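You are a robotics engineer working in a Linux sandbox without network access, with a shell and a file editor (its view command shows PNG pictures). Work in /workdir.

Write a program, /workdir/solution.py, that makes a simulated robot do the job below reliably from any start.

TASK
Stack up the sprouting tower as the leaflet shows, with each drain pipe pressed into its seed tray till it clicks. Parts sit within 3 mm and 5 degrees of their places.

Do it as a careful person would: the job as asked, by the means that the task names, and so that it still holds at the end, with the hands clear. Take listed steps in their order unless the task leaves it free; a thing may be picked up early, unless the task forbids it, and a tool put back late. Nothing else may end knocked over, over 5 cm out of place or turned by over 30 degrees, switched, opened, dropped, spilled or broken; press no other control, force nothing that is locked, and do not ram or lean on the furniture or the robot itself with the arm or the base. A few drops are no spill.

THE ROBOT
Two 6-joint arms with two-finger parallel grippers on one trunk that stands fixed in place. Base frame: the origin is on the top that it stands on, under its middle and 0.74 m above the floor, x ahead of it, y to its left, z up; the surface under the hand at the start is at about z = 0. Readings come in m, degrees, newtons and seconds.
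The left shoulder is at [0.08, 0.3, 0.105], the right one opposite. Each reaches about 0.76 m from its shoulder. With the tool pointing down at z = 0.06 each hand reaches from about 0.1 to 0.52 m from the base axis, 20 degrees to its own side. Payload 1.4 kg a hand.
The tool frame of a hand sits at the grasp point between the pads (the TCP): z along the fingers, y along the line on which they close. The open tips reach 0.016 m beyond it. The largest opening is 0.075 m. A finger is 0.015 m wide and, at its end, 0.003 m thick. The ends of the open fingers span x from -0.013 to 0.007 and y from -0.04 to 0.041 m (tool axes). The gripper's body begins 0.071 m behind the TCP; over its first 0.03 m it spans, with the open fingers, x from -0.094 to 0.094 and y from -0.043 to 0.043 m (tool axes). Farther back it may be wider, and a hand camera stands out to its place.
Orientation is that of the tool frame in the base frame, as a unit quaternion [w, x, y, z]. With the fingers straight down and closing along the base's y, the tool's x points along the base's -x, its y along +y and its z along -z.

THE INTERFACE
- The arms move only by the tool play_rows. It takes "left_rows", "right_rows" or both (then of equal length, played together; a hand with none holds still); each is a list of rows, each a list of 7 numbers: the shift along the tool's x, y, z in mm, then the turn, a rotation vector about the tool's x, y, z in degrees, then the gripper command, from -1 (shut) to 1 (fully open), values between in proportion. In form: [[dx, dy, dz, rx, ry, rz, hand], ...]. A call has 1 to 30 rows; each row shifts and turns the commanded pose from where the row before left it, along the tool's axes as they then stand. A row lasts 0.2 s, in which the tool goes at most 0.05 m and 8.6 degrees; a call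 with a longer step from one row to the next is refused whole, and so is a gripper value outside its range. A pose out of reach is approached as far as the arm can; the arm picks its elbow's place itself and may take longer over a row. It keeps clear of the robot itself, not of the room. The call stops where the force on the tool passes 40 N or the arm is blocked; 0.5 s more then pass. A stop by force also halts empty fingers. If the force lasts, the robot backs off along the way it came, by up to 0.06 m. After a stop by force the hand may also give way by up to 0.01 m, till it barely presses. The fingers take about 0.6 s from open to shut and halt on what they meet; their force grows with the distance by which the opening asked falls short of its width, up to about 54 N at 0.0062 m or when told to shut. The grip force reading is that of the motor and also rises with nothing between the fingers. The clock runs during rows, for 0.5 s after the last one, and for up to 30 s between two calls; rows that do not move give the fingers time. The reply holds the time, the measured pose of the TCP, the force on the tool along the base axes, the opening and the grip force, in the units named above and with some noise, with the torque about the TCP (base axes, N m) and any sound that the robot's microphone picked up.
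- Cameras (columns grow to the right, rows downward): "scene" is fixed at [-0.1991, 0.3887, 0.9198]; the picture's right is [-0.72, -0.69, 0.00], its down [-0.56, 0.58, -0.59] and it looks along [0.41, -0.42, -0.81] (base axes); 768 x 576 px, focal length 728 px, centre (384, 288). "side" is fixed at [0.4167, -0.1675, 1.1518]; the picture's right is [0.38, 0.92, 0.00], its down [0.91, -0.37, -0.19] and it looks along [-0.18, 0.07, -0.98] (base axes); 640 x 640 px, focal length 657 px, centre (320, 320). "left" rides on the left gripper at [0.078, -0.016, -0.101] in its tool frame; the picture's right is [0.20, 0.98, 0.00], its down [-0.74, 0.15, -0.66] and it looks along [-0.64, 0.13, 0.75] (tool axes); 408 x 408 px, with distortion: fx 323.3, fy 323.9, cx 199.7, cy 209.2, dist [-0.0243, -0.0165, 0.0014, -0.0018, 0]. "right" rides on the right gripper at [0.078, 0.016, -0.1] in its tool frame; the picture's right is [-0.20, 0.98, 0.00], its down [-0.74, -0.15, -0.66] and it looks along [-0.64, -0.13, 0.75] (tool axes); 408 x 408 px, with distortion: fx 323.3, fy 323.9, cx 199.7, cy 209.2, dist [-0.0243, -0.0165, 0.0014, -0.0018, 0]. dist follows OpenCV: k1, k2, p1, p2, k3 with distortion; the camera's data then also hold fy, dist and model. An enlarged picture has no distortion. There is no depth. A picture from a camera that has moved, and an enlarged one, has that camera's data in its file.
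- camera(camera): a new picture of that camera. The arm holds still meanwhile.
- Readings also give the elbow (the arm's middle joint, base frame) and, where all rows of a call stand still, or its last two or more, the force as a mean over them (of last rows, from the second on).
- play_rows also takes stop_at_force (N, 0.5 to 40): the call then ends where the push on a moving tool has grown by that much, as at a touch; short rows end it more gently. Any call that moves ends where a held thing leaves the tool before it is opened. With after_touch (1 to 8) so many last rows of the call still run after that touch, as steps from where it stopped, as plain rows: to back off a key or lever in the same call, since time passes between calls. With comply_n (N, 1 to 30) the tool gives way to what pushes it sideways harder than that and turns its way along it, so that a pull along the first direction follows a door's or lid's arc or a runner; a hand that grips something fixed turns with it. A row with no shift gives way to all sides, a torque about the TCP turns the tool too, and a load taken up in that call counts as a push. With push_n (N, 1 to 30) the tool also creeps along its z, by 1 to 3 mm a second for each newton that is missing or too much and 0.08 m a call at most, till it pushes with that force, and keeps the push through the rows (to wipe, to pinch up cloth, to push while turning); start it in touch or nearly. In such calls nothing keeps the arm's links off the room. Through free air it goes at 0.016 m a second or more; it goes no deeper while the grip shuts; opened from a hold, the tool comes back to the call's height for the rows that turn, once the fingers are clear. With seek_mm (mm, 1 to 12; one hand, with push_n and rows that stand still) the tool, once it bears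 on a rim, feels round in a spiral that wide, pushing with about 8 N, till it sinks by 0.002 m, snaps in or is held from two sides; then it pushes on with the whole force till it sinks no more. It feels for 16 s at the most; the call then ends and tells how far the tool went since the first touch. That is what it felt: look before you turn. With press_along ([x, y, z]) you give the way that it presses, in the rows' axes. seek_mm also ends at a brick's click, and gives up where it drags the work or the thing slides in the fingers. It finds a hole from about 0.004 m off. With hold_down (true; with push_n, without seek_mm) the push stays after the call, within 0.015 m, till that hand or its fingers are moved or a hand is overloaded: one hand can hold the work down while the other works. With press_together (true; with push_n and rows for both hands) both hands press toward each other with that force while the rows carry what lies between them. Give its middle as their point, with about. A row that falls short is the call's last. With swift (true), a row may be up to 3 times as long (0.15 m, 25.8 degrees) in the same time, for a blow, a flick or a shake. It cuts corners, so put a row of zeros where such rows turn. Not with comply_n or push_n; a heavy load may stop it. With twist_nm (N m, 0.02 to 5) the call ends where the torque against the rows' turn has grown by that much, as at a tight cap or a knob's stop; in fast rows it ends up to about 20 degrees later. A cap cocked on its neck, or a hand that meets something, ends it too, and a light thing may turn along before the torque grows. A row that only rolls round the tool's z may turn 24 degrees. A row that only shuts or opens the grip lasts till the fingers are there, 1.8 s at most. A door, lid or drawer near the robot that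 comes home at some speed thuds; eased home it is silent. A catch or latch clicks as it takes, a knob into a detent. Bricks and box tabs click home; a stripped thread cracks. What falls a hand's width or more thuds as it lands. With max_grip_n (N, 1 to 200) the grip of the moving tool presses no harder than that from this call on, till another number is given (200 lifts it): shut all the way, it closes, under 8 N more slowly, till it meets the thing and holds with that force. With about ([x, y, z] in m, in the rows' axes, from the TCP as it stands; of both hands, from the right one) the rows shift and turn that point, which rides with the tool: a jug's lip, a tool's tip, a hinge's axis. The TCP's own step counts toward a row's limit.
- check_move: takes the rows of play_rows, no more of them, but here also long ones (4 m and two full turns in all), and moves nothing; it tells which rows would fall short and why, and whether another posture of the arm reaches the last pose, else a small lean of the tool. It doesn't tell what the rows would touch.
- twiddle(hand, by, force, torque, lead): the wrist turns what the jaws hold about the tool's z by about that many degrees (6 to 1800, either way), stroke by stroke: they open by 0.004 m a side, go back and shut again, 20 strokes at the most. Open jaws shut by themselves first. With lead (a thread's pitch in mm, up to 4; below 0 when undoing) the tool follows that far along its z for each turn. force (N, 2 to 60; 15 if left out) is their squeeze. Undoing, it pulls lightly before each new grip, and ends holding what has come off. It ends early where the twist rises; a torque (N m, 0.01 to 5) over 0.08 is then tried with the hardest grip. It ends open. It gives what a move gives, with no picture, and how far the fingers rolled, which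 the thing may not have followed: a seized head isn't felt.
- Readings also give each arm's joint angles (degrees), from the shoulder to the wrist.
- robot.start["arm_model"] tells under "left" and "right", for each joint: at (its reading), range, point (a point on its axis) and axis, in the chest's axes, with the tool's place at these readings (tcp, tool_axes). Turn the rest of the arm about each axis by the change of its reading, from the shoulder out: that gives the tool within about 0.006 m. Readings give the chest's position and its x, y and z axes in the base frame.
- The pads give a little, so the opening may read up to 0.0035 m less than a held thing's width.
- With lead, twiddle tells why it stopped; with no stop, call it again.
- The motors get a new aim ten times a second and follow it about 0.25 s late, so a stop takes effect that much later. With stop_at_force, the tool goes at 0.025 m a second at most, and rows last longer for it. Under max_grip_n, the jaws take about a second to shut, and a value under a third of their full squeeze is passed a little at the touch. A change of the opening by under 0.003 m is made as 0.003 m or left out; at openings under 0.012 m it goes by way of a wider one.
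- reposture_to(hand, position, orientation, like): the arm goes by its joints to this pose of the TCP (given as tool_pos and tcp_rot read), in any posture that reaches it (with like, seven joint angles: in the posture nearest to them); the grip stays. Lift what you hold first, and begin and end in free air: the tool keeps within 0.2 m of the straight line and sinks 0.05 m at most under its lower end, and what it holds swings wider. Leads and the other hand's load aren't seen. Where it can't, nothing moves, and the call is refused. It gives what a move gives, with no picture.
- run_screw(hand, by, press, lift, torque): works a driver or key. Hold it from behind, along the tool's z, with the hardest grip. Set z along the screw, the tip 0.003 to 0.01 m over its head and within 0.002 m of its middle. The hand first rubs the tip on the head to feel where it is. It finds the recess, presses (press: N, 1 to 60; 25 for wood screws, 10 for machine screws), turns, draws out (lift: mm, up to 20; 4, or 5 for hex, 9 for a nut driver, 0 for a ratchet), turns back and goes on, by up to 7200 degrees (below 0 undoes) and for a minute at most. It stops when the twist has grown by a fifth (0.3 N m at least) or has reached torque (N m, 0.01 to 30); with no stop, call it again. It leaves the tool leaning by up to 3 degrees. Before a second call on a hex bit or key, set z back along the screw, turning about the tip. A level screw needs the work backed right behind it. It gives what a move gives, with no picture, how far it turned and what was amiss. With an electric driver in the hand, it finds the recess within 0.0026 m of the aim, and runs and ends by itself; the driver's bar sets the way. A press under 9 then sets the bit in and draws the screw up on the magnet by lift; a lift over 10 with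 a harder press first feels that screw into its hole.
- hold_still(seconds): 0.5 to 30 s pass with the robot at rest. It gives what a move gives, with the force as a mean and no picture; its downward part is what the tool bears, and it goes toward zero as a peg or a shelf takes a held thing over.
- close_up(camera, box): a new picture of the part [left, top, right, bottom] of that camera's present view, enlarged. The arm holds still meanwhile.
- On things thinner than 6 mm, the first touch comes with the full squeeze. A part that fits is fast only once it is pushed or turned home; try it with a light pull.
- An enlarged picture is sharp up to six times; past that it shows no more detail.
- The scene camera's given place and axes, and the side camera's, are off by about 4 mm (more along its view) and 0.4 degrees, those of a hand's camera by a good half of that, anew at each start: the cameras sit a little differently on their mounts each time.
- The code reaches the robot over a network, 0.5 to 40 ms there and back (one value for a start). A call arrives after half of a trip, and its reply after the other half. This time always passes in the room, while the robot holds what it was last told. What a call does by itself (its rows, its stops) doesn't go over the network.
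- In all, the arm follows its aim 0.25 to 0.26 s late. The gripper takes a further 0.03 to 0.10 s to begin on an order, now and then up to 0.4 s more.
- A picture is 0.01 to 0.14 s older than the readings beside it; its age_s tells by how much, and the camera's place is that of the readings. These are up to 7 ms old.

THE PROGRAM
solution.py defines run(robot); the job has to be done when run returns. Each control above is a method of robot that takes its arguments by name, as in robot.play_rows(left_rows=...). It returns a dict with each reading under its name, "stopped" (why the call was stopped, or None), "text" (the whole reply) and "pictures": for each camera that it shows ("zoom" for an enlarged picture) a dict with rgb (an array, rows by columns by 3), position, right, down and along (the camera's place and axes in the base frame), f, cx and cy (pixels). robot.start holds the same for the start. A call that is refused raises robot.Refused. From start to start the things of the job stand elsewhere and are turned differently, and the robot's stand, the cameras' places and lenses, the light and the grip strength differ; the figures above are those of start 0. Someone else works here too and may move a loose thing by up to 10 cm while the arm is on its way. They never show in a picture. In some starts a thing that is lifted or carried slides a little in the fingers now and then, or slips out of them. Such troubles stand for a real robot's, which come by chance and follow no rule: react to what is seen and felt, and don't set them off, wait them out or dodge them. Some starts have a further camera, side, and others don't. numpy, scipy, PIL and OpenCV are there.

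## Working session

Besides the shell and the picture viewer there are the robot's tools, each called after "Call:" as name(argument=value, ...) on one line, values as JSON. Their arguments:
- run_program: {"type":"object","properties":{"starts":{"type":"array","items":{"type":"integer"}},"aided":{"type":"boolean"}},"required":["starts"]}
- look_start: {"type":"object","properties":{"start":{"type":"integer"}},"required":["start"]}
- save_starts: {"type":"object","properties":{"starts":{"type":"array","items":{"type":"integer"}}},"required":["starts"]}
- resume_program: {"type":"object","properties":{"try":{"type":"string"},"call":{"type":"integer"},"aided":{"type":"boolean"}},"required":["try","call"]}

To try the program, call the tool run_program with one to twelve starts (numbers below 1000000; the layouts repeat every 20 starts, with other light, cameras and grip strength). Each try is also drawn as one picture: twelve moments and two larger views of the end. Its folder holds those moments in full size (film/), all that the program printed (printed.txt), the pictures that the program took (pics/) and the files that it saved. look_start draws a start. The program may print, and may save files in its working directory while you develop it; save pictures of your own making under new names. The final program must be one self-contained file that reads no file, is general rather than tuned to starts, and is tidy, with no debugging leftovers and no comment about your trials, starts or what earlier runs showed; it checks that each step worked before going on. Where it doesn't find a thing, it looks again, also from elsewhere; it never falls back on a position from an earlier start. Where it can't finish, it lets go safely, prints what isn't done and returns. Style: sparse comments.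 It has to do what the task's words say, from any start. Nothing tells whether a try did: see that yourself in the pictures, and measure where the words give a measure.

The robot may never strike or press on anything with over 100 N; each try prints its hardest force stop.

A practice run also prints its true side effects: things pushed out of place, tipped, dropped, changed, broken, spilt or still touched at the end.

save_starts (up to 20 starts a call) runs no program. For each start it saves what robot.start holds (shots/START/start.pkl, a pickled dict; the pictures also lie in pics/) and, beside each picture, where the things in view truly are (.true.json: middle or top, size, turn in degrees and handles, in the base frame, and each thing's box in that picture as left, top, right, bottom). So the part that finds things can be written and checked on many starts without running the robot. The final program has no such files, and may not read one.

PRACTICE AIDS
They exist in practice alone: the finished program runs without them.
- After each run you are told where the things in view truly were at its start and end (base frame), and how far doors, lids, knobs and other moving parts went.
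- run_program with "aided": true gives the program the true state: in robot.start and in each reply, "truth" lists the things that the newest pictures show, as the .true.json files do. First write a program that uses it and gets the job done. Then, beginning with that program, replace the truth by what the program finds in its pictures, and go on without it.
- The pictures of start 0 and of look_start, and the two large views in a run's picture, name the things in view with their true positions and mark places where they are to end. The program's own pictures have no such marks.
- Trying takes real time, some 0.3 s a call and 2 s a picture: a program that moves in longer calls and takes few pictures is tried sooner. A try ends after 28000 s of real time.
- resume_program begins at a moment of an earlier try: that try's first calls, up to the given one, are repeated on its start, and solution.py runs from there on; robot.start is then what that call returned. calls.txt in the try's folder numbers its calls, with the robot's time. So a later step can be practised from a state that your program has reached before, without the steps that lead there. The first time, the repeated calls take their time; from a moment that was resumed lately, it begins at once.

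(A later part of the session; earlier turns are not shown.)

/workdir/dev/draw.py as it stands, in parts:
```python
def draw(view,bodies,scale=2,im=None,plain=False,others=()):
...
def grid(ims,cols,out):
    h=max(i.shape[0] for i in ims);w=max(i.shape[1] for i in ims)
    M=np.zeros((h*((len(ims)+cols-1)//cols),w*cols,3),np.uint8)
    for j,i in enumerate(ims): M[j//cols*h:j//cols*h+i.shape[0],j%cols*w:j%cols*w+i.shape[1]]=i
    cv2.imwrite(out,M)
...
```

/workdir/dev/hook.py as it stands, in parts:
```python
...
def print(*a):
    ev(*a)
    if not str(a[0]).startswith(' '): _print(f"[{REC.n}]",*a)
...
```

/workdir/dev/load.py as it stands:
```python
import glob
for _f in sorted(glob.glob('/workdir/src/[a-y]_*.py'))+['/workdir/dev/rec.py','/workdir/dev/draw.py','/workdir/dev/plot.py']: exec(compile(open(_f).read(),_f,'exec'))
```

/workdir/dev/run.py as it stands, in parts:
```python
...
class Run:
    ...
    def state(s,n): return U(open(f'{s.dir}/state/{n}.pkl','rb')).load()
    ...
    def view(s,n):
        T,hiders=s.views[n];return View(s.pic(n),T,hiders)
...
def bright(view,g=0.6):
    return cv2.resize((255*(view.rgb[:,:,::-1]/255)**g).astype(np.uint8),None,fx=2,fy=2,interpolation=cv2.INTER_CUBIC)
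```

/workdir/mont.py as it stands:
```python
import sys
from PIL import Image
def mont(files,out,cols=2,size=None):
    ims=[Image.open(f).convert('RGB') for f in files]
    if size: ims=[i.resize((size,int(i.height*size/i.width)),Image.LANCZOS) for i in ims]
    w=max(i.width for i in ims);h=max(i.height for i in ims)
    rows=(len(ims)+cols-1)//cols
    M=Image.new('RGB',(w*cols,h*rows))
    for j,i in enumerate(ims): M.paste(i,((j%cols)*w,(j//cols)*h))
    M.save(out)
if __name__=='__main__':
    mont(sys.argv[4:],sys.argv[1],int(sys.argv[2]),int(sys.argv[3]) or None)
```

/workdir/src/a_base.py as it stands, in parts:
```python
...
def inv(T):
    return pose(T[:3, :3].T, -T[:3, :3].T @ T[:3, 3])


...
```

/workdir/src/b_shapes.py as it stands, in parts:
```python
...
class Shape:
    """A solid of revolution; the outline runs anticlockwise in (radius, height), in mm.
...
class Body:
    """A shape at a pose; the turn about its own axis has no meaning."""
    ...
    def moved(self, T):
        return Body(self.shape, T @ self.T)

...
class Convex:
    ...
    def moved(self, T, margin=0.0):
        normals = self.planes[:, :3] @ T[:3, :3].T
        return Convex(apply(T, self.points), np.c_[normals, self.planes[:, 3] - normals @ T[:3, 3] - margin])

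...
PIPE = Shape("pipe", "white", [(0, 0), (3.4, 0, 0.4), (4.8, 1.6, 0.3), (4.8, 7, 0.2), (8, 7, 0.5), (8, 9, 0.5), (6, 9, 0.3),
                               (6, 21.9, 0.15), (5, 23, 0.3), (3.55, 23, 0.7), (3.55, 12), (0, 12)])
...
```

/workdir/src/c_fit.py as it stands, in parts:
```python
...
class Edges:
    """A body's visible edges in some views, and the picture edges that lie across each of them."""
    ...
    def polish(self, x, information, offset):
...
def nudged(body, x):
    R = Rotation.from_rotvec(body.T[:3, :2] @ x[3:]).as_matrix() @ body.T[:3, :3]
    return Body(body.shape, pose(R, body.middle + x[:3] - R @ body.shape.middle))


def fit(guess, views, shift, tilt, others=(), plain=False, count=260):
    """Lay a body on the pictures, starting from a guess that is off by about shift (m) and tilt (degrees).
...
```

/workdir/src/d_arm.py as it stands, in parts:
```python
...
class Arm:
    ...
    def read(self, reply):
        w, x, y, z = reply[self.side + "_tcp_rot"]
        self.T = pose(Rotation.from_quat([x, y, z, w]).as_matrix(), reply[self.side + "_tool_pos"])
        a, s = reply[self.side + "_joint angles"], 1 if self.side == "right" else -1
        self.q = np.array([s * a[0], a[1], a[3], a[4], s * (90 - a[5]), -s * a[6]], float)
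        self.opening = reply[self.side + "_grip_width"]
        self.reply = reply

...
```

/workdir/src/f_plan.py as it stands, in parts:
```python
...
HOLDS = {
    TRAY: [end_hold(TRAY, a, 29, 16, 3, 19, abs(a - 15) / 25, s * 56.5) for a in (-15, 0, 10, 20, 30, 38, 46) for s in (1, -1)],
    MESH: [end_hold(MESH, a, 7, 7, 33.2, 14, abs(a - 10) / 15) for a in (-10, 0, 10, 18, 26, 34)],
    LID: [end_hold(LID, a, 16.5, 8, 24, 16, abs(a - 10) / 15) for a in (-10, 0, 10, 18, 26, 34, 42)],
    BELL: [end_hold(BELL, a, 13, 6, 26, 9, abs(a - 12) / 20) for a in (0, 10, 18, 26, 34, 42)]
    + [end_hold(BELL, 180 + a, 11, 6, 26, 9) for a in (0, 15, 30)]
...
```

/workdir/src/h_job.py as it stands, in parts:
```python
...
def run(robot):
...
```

```bash
cd /workdir && grep -v "MAP\|> travel\|CHECKP" runs/009_start20/events.txt | cut -c1-150 | sed -n '176,240p' | grep -v "check_load"; grep "press\|align\|seated\|inspect \|SOUND" runs/009_start26/events.txt | grep -v fit; cd runs/009_start20/fit;  python3 /workdir/mont.py /tmp/m.png 4 400 0085_basin.jpg 0093_tray.jpg 0099_tray.jpg 0116_pipe.jpg 0157_pipe.jpg 0175_tray.jpg 0193_pipe.jpg 0222_tray.jpg $(ls | grep bell | awk '$1>"0240"' | head -4)
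```

```text
[222 259s]      fit sight_seat tray 0.36 n150 d0.65 moved [-0.  -0.5 -0.2] 0.3
[222 259s]      fit sight_seat tray 0.35 n158 d0.58 moved [-0. -0. -0.] 0.1
[222 259s] the tower is not where it was; trying again
[222 259s] > back_off
[223 261s] > survey (basin) <function Job.add.<l
[225 261s] > place right
[227 263s]      fit sight_seat tray 0.52 n145 d1.05 moved [ 1.  -1.1 -0.7] 1.3
[227 263s]      fit sight_seat tray 0.52 n145 d0.89 moved [-0.  0. -0.] 0.0
[227 263s]      fit sight_seat tray 0.52 n145 d1.06 moved [ 1.  -1.1 -0.7] 1.3
[227 263s]      fit sight_seat tray 0.52 n145 d0.89 moved [-0.  0.  0.] 0.0
[227 263s]      fit sight_seat tray 0.50 n149 d0.67 moved [0. 0. 0.] 0.0
[229 264s]      fit sight_seat tray 0.48 n155 d0.71 moved [ 0.8 -0.4  0.1] 0.2
[229 264s]      fit sight_seat tray 0.48 n155 d0.62 moved [0. 0. 0.] 0.1
[229 264s]    align 3.4 13.0 0.5
[234 268s]      fit sight_seat tray 0.43 n163 d0.58 moved [-0.1  0.1  0. ] 0.3
[234 268s]      fit sight_seat tray 0.43 n163 d0.52 moved [0. 0. 0.] 0.0
[234 268s]    align 0.9 4.0 0.6
[236 272s]      fit sight_seat tray 0.36 n252 d0.21 moved [-1.   0.4 -0.3] 0.6
[236 272s]      fit sight_seat tray 0.36 n253 d0.21 moved [-0. -0. -0.] 0.1
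[236 272s]    seated 0.6 1.1 0.1
[239 275s]      fit inspect tray 0.54 n289 d0.24 moved [ 0.6 -0.   0.5] 0.2
[239 275s]      fit inspect mesh 0.64 n166 d0.48 moved [-0.1  0.4  0.7] 0.1
[239 275s]    inspect mesh 0.64 0.4 0.7 0.1
[239 275s] > back_off
[239 275s] > survey (bell) <function Job.fetch.
[241 275s] > choose bell
[241 275s] < choose (bell@[0.198 0.074 0.022]/0,27 right hold2) cpu 0.2
[244 280s] > sight right bell@[0.211 0.075 0.022]/0,27
[246 280s]      fit sight bell 0.64 n185 d0.36 moved [-0. -0.  0.] 0.0
[246 280s] < sight bell@[0.213 0.076 0.022]/3,-95 cpu 0.4
[247 281s] > close_in right bell@[0.213 0.076 0.022]/3,-95
[249 283s]      fit close_in bell 0.46 n182 d0.36 moved [ 1.7 -0.4  1.4] 0.4
[252 285s]      fit close_in bell 0.43 n180 d0.35 moved [-1.3 -0.7 -0.4] 1.5
[258 290s]      fit close_in bell 0.27 n179 d0.40 moved [ 0.6 -0.5 -0.5] 0.4
[258 290s] the bell is not where it was; trying again
[258 290s] > back_off
[259 292s] > survey (bell) <function Job.fetch.
[261 292s] > choose bell
[261 292s] < choose (bell@[0.175 0.123 0.022]/0,9 right hold2) cpu 0.2
[264 296s] > sight right bell@[0.188 0.126 0.022]/0,9
[266 296s]      fit sight bell 0.62 n184 d0.34 moved [-0. -0.  0.] 0.0
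[266 296s] < sight bell@[0.19  0.126 0.024]/3,-88 cpu 0.4
[267 297s] > close_in right bell@[0.19  0.126 0.024]/3,-88
[269 299s]      fit close_in bell 0.46 n182 d0.35 moved [2.3 0.2 1.3] 0.5
[276 304s]      fit close_in bell 0.41 n181 d0.34 moved [-0.6 -0.9 -0.1] 1.4
[281 308s]      fit close_in bell 0.29 n180 d0.36 moved [-0.3  3.6 -2.3] 2.8
[281 308s] the bell is not where it was; trying again
[281 308s] > back_off
[282 311s] > survey (bell) <function Job.fetch.
[284 311s] > choose bell
[284 311s] < choose (bell@[0.414 0.134 0.021]/0,-125 left hold2) cpu 0.1
[289 329s] > sight left bell@[0.431 0.135 0.021]/0,-125
[291 329s]      fit sight bell 0.64 n184 d0.35 moved [ 0.8 -0.1 -0.7] 1.3
[291 329s] < sight bell@[0.434 0.134 0.016]/1,154 cpu 0.4
[292 330s] > close_in left bell@[0.434 0.134 0.016]/1,154
[294 332s]      fit close_in bell 0.61 n181 d0.35 moved [0.1 1.2 1. ] 1.8
[297 334s]      fit close_in bell 0.57 n181 d0.35 moved [-0.7 -0.3  0.1] 0.2
[304 340s]      fit close_in bell 0.37 n179 d0.36 moved [1.8 0.8 0.1] 0.9
[304 340s] the bell is not where it was; trying again
[70 80s]    align 3.2 7.1 0.6
[77 84s]    align 1.3 3.3 0.4
[80 86s]    seated 1.0 0.0 0.1
[83 90s]    inspect tray 0.64 0.7 0.0 0.4
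[119 128s]    align 1.9 8.9 0.3
[126 132s]    align 2.3 1.9 0.5
[129 133s]    align 0.4 4.4 0.3
[132 135s]    before press [0.2 1.5 0.6]
[133 136s]    press 3 [-0.3  0.3  0.2] [-0.1  0.1  0.   0.1  0.1  0.1] [-0.4, 0.3, 6.1] False
[134 138s]    press 6 [-0.5  0.3 -0.1] [-0.1  0.1  0.1  0.   0.1  0.1] [2.2, 2.3, 10.1] False
[135 139s]    press 9 [-0.6 -0.1 -0.2] [-0.2  0.1  0.1  0.   0.2  0.1] [0.6, -0.4, 12.2] False
[136 140s] SOUND heard: snap
[136 140s]    press 12 [-1.2 -0.1 -1.3] [-0.1  0.1  0.3 -0.2  0.1  0.1] [2.3, 1.6, 15.5] False
[137 141s]    press 15 [-1.1 -0.6 -1.6] [-0.2  0.2  0.3 -0.1  0.2  0.2] [0.7, 1.5, 17.8] False
[138 142s]    press 18 [-1.5 -0.2 -1.8] [-0.1  0.2  0.4 -0.2  0.2  0.1] [1.7, 0.0, 20.4] False
[139 143s]    press 21 [-1.9 -1.  -2.8] [-0.2  0.3  0.5 -0.1  0.2  0.2] [0.8, 0.4, 22.8] False
[140 144s]    press 24 [-3.5 -2.  -5.8] [-0.2  0.7  0.7 -0.1  0.2  0.1] [-1.2, 1.2, 24.4] False
[141 145s]    press 27 [-3.6 -2.1 -6.5] [-0.1  0.8  0.8 -0.1  0.2  0.1] [-0.5, 0.4, 27.0] False
[142 146s]    press 30 [-3.9 -1.9 -6.7] [-0.1  0.9  0.8 -0.1  0.2  0.1] [1.5, -0.1, 29.9] False
[143 148s]    press 33 [-4.1 -2.2 -6.9] [-0.1  0.9  0.8 -0.1  0.2  0.1] [-0.6, -0.3, 30.7] False
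[146 149s]    seated 0.2 0.2 0.8
[150 153s]    inspect pipe 0.69 0.3 1.1 0.2
[170 173s]    align 0.9 10.0 0.3
[174 176s]    align 0.2 3.4 1.0
[176 179s]    seated 0.6 1.3 0.8
[179 184s]    inspect mesh 0.73 0.8 -0.1 0.3
```

View /tmp/m.png

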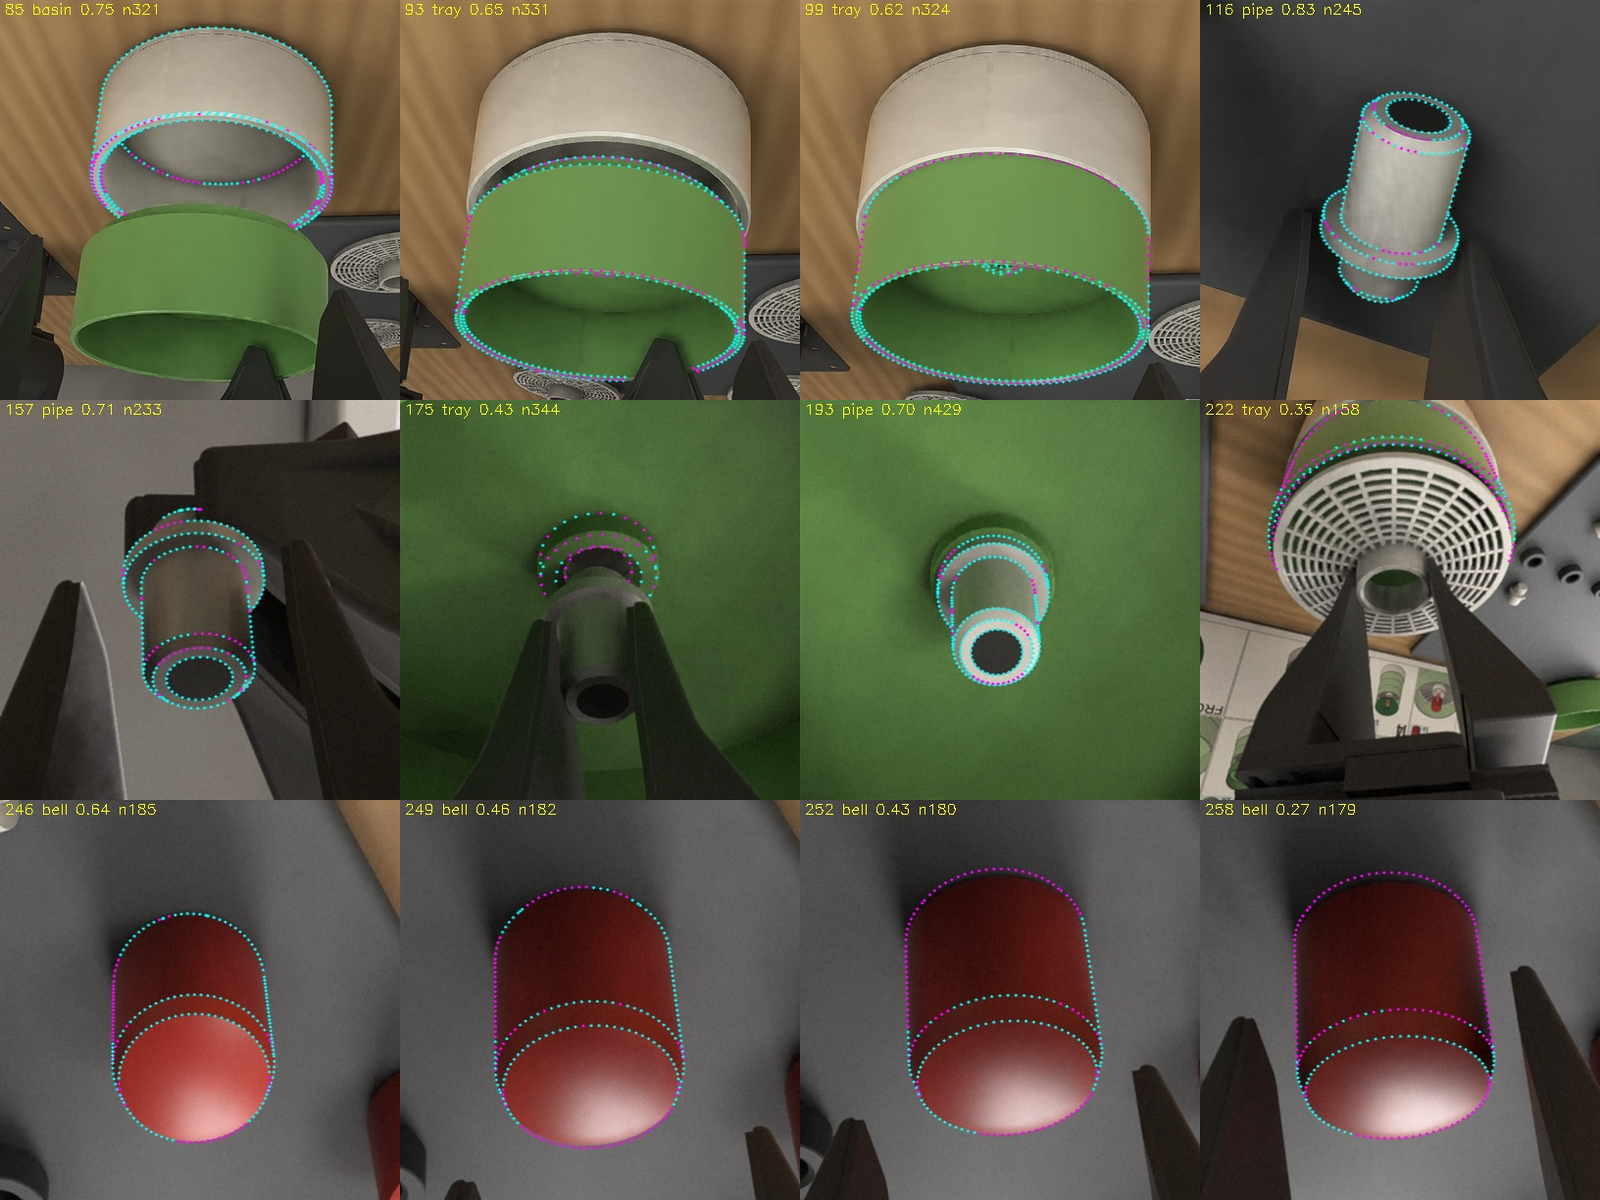

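```bash
cd /workdir && cat > /tmp/a.py <<'E'
exec(open('/workdir/dev/run.py').read())
R=Run('009_start20')
for e in R.log:
    if e['n'] in (115,117,118,138,140,158,159): print(e['n'],e['r']['left_grip_width'],e['r']['right_grip_width'],e['r']['left_tool_pos'],e['r']['left_ft_force'])
job=R.state(99);arm=job.left
for f in R.fits:
    if f['n'][0] in (116,139,142):
        v=R.view(f['n'][0]);h=f['out'].moved(inv(v.T@inv(arm.mount)));print(f['n'],h.origin*1e3,h.axis)
print(HOLDS[PIPE][8].body.origin*1e3,HOLDS[PIPE][8].body.axis)
for e in R.log:
    if 171<=e['n']<=177 : r=e['r'];print(e['n'],len(e['args']['right_rows']),np.sum(e['args']['right_rows'],0)[:6].round(1),r['right_tool_pos'],r['right_joint angles'],r['right_ft_force'])
from collections import defaultdict
S=defaultdict(list)
for R in (R,Run('009_start26')):
  for f in R.fits:
    if np.max(np.abs(f['shift']))<0.0035 and not f['plain']:
        b=fit(f['guess'],[R.view(n) for n in f['n']],f['shift'],f['tilt'],f['others'],True)
        S[f['caller'],b.shape.name].append((f['out'].score,b.score,np.linalg.norm(b.middle-f['out'].middle)*1e3))
for k,v in S.items(): v=np.array(v);print(k,len(v),'colour',v[:,0].min().round(2),v[:,0].mean().round(2),'plain',v[:,1].min().round(2),v[:,1].mean().round(2),'diff',v[:,2].mean().round(2),v[:,2].max().round(2))
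E
python3 /tmp/a.py
```

```text
115 0.0181 0.0218 [0.2023, 0.0324, 0.0283] [-0.9, -1.1, 2.8]
117 0.0 0.0218 [0.2023, 0.0328, 0.0275] [-0.8, -1.4, 2.6]
118 0.0181 0.0218 [0.2023, 0.0327, 0.027] [-1.8, -0.6, 2.3]
138 0.0181 0.0218 [0.3586, 0.1643, 0.0269] [0.0, 0.5, 3.2]
140 0.008 0.0218 [0.3588, 0.1642, 0.0267] [-0.6, 0.3, 2.6]
158 0.008 0.0105 [0.3269, 0.1461, 0.1876] [3.1, 0.9, 1.0]
159 0.034 0.0105 [0.3271, 0.146, 0.1878] [4.9, 0.6, 2.6]
[116] [ 0.638  0.458 11.551] [ 1.    -0.004  0.002]
[139] [ 2.022  0.452 11.574] [ 1.     0.001 -0.002]
[142] [ 2.206  0.235 10.713] [ 1.    -0.007 -0.004]
[ 1.2  0.  11. ] [1. 0. 0.]
173 7 [ 0.2 -0.9 15.8  1.  -1.8 -0.4] [0.2604, -0.1341, 0.0832] [38.9, -4.3, 0.0, 117.5, 53.8, 88.6, -0.7] [4.0, 2.3, 5.8]
176 3 [10.1  1.   3.8 -0.8  3.6 -0.4] [0.2584, -0.1346, 0.079] [39.0, -3.6, 0.0, 117.7, 53.9, 88.5, -0.8] [1.4, 0.8, 2.0]
177 3 [ 4.5  0.1  3.7 -0.   1.2  0. ] [0.2584, -0.135, 0.0776] [38.9, -3.4, 0.0, 117.8, 53.9, 88.5, -0.8] [1.4, 1.4, 7.7]
('sight', 'tray') 4 colour 0.53 0.56 plain 0.68 0.69 diff 0.55 0.71
('close_in', 'tray') 6 colour 0.52 0.56 plain 0.66 0.71 diff 0.24 0.45
('check_load', 'tray') 40 colour 0.49 0.56 plain 0.62 0.69 diff 0.13 0.45
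('watch', 'basin') 12 colour 0.09 0.66 plain 0.14 0.72 diff 0.08 0.27
('watch', 'tray') 20 colour 0.12 0.61 plain 0.21 0.69 diff 0.27 2.31
('inspect', 'basin') 2 colour 0.65 0.7 plain 0.81 0.82 diff 0.13 0.24
('inspect', 'tray') 2 colour 0.62 0.63 plain 0.71 0.71 diff 0.1 0.15
('sight_seat', 'tray') 49 colour 0.35 0.5 plain 0.61 0.67 diff 0.15 1.28
('sight', 'mesh') 4 colour 0.82 0.83 plain 0.82 0.83 diff 0.0 0.0
('close_in', 'mesh') 6 colour 0.71 0.73 plain 0.71 0.73 diff 0.0 0.0
('check_load', 'mesh') 22 colour 0.56 0.63 plain 0.69 0.75 diff 0.04 0.07
('inspect', 'mesh') 2 colour 0.64 0.68 plain 0.73 0.76 diff 0.13 0.2
('sight', 'bell') 8 colour 0.6 0.65 plain 0.69 0.74 diff 0.28 1.16
('close_in', 'bell') 24 colour 0.22 0.43 plain 0.58 0.65 diff 0.61 4.04
```

```bash
cd /workdir && cat > dev/dims3.py <<'E'
exec(open('/workdir/dev/run.py').read())
M={'bell':(lambda cr,cz,cb,cbz,r:Shape('bell','red',[(0,24),(11,24),(11,0,0.6),(r-cb,0,0.2),(r,cbz,0.1),(r,27-cz,0.3),(r-cr,27,0.3),(0,27)]),dict(cr=1,cz=3.3,cb=0.8,cbz=1.5,r=13)),
'tray':(lambda rf,hf,cf,ri,ci,cz,co,zf,rb,zb,rh,ch,chz:Shape('tray','green',[(rh,0),(rf-cf,0,0.1),(rf,cf,0.1),(rf,hf),(58,hf),(58,48-co,0.2),(58-co,48,0.3),(ri+ci,48,0.3),(ri,48-cz,0.2),(ri,zf,0.1),(rb,zf,0.2),(rb,zb,0.4),(rh+ch,zb,0.4),(rh,zb-chz,0.4)]),dict(rf=53.5,hf=8,cf=2,ri=55,ci=1,cz=1,co=0.3,zf=11.4,rb=8.6,zb=16,rh=5,ch=1.4,chz=1.4))}
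name=sys.argv[1];mk,p0=M[name];keys=list(p0);x=np.array([p0[k] for k in keys],float)
D={}
for R in map(Run,sys.argv[2:]):
    for f in R.fits:
        if f['out'].shape.name==name and f['out'].score>0.38: D[R.dir,f['n'][-1]]=([R.view(n) for n in f['n']],f['out'],f['others'])
D=list(D.values());D=D[::max(1,len(D)//22)];print(len(D))
B=[max((fit(Body(mk(*x),b.T),v,s,2,o,True) for s in (0.001,0.002)),key=lambda b:b.score) for v,b,o in D]
def ev(x):
    sh=mk(*x);out=[]
    for (v,_,o),b in zip(D,B):
        bb=Body(sh,b.T);e=Edges(bb,v,o,6,400,True);sc,xx,H=e.polish(np.zeros(5),np.diag([1e5]*3+[100]*2),np.zeros(5));nb=nudged(bb,xx)
        nb.score=(e.weight*(e.strength*np.exp(-0.5*((e.at-(e.J@xx)[:,None])/1.3)**2)).max(1)).sum()/e.weight.sum();out.append(nb)
    return np.mean([b.score for b in out]),out
best,B=ev(x);print(best)
for st in (0.3,0.2,0.1,0.1):
    for i in range(len(x)):
        for d in (st,-st,2*st,-2*st):
            y=x.copy();y[i]+=d
            if y[i]<0.05: continue
            s,b=ev(y)
            if s>best+5e-4: best,B,x=s,b,y
print(round(best,3),dict(zip(keys,np.round(x,2).tolist())),np.round([b.score for b in B],2))
k=np.linspace(0,len(D)-1,6).astype(int)
grid([cv2.resize(draw(D[i][0][-1],[B[i]],2,bright(D[i][0][-1]),True,D[i][2]),(530,530),interpolation=cv2.INTER_AREA) for i in k],3,f'/tmp/m_{name}.png')
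E
python3 dev/dims3.py bell 009_start20 009_start26 & python3 dev/dims3.py tray 009_start20 009_start26; wait
```

```text
24
0.7524413693932265
0.873 {'cr': 1.0, 'cz': 3.4, 'cb': 2.3, 'cbz': 2.2, 'r': 13.3} [0.88 0.89 0.89 0.88 0.89 0.88 0.92 0.9  0.88 0.87 0.88 0.88 0.89 0.87 0.87 0.85 0.85 0.83 0.85 0.83 0.83 0.89 0.86 0.88]
33
0.7559223581760615
0.778 {'rf': 53.5, 'hf': 8.0, 'cf': 2.0, 'ri': 55.0, 'ci': 0.5, 'cz': 0.8, 'co': 0.1, 'zf': 11.7, 'rb': 8.9, 'zb': 16.0, 'rh': 5.0, 'ch': 1.1, 'chz': 1.4} [0.79 0.76 0.79 0.82 0.77 0.78 0.78 0.81 0.78 0.75 0.75 0.74 0.75 0.79 0.78 0.78 0.81 0.82 0.79 0.74 0.8  0.8  0.74 0.78 0.8  0.78 0.75 0.76 0.75 0.77 0.78 0.77 0.8 ]/workdir/src/b_shapes.py:17: RuntimeWarning: invalid value encountered in divide
  self.normal = np.c_[d[:, 1], -d[:, 0]] / np.linalg.norm(d, axis=1)[:, None]
```

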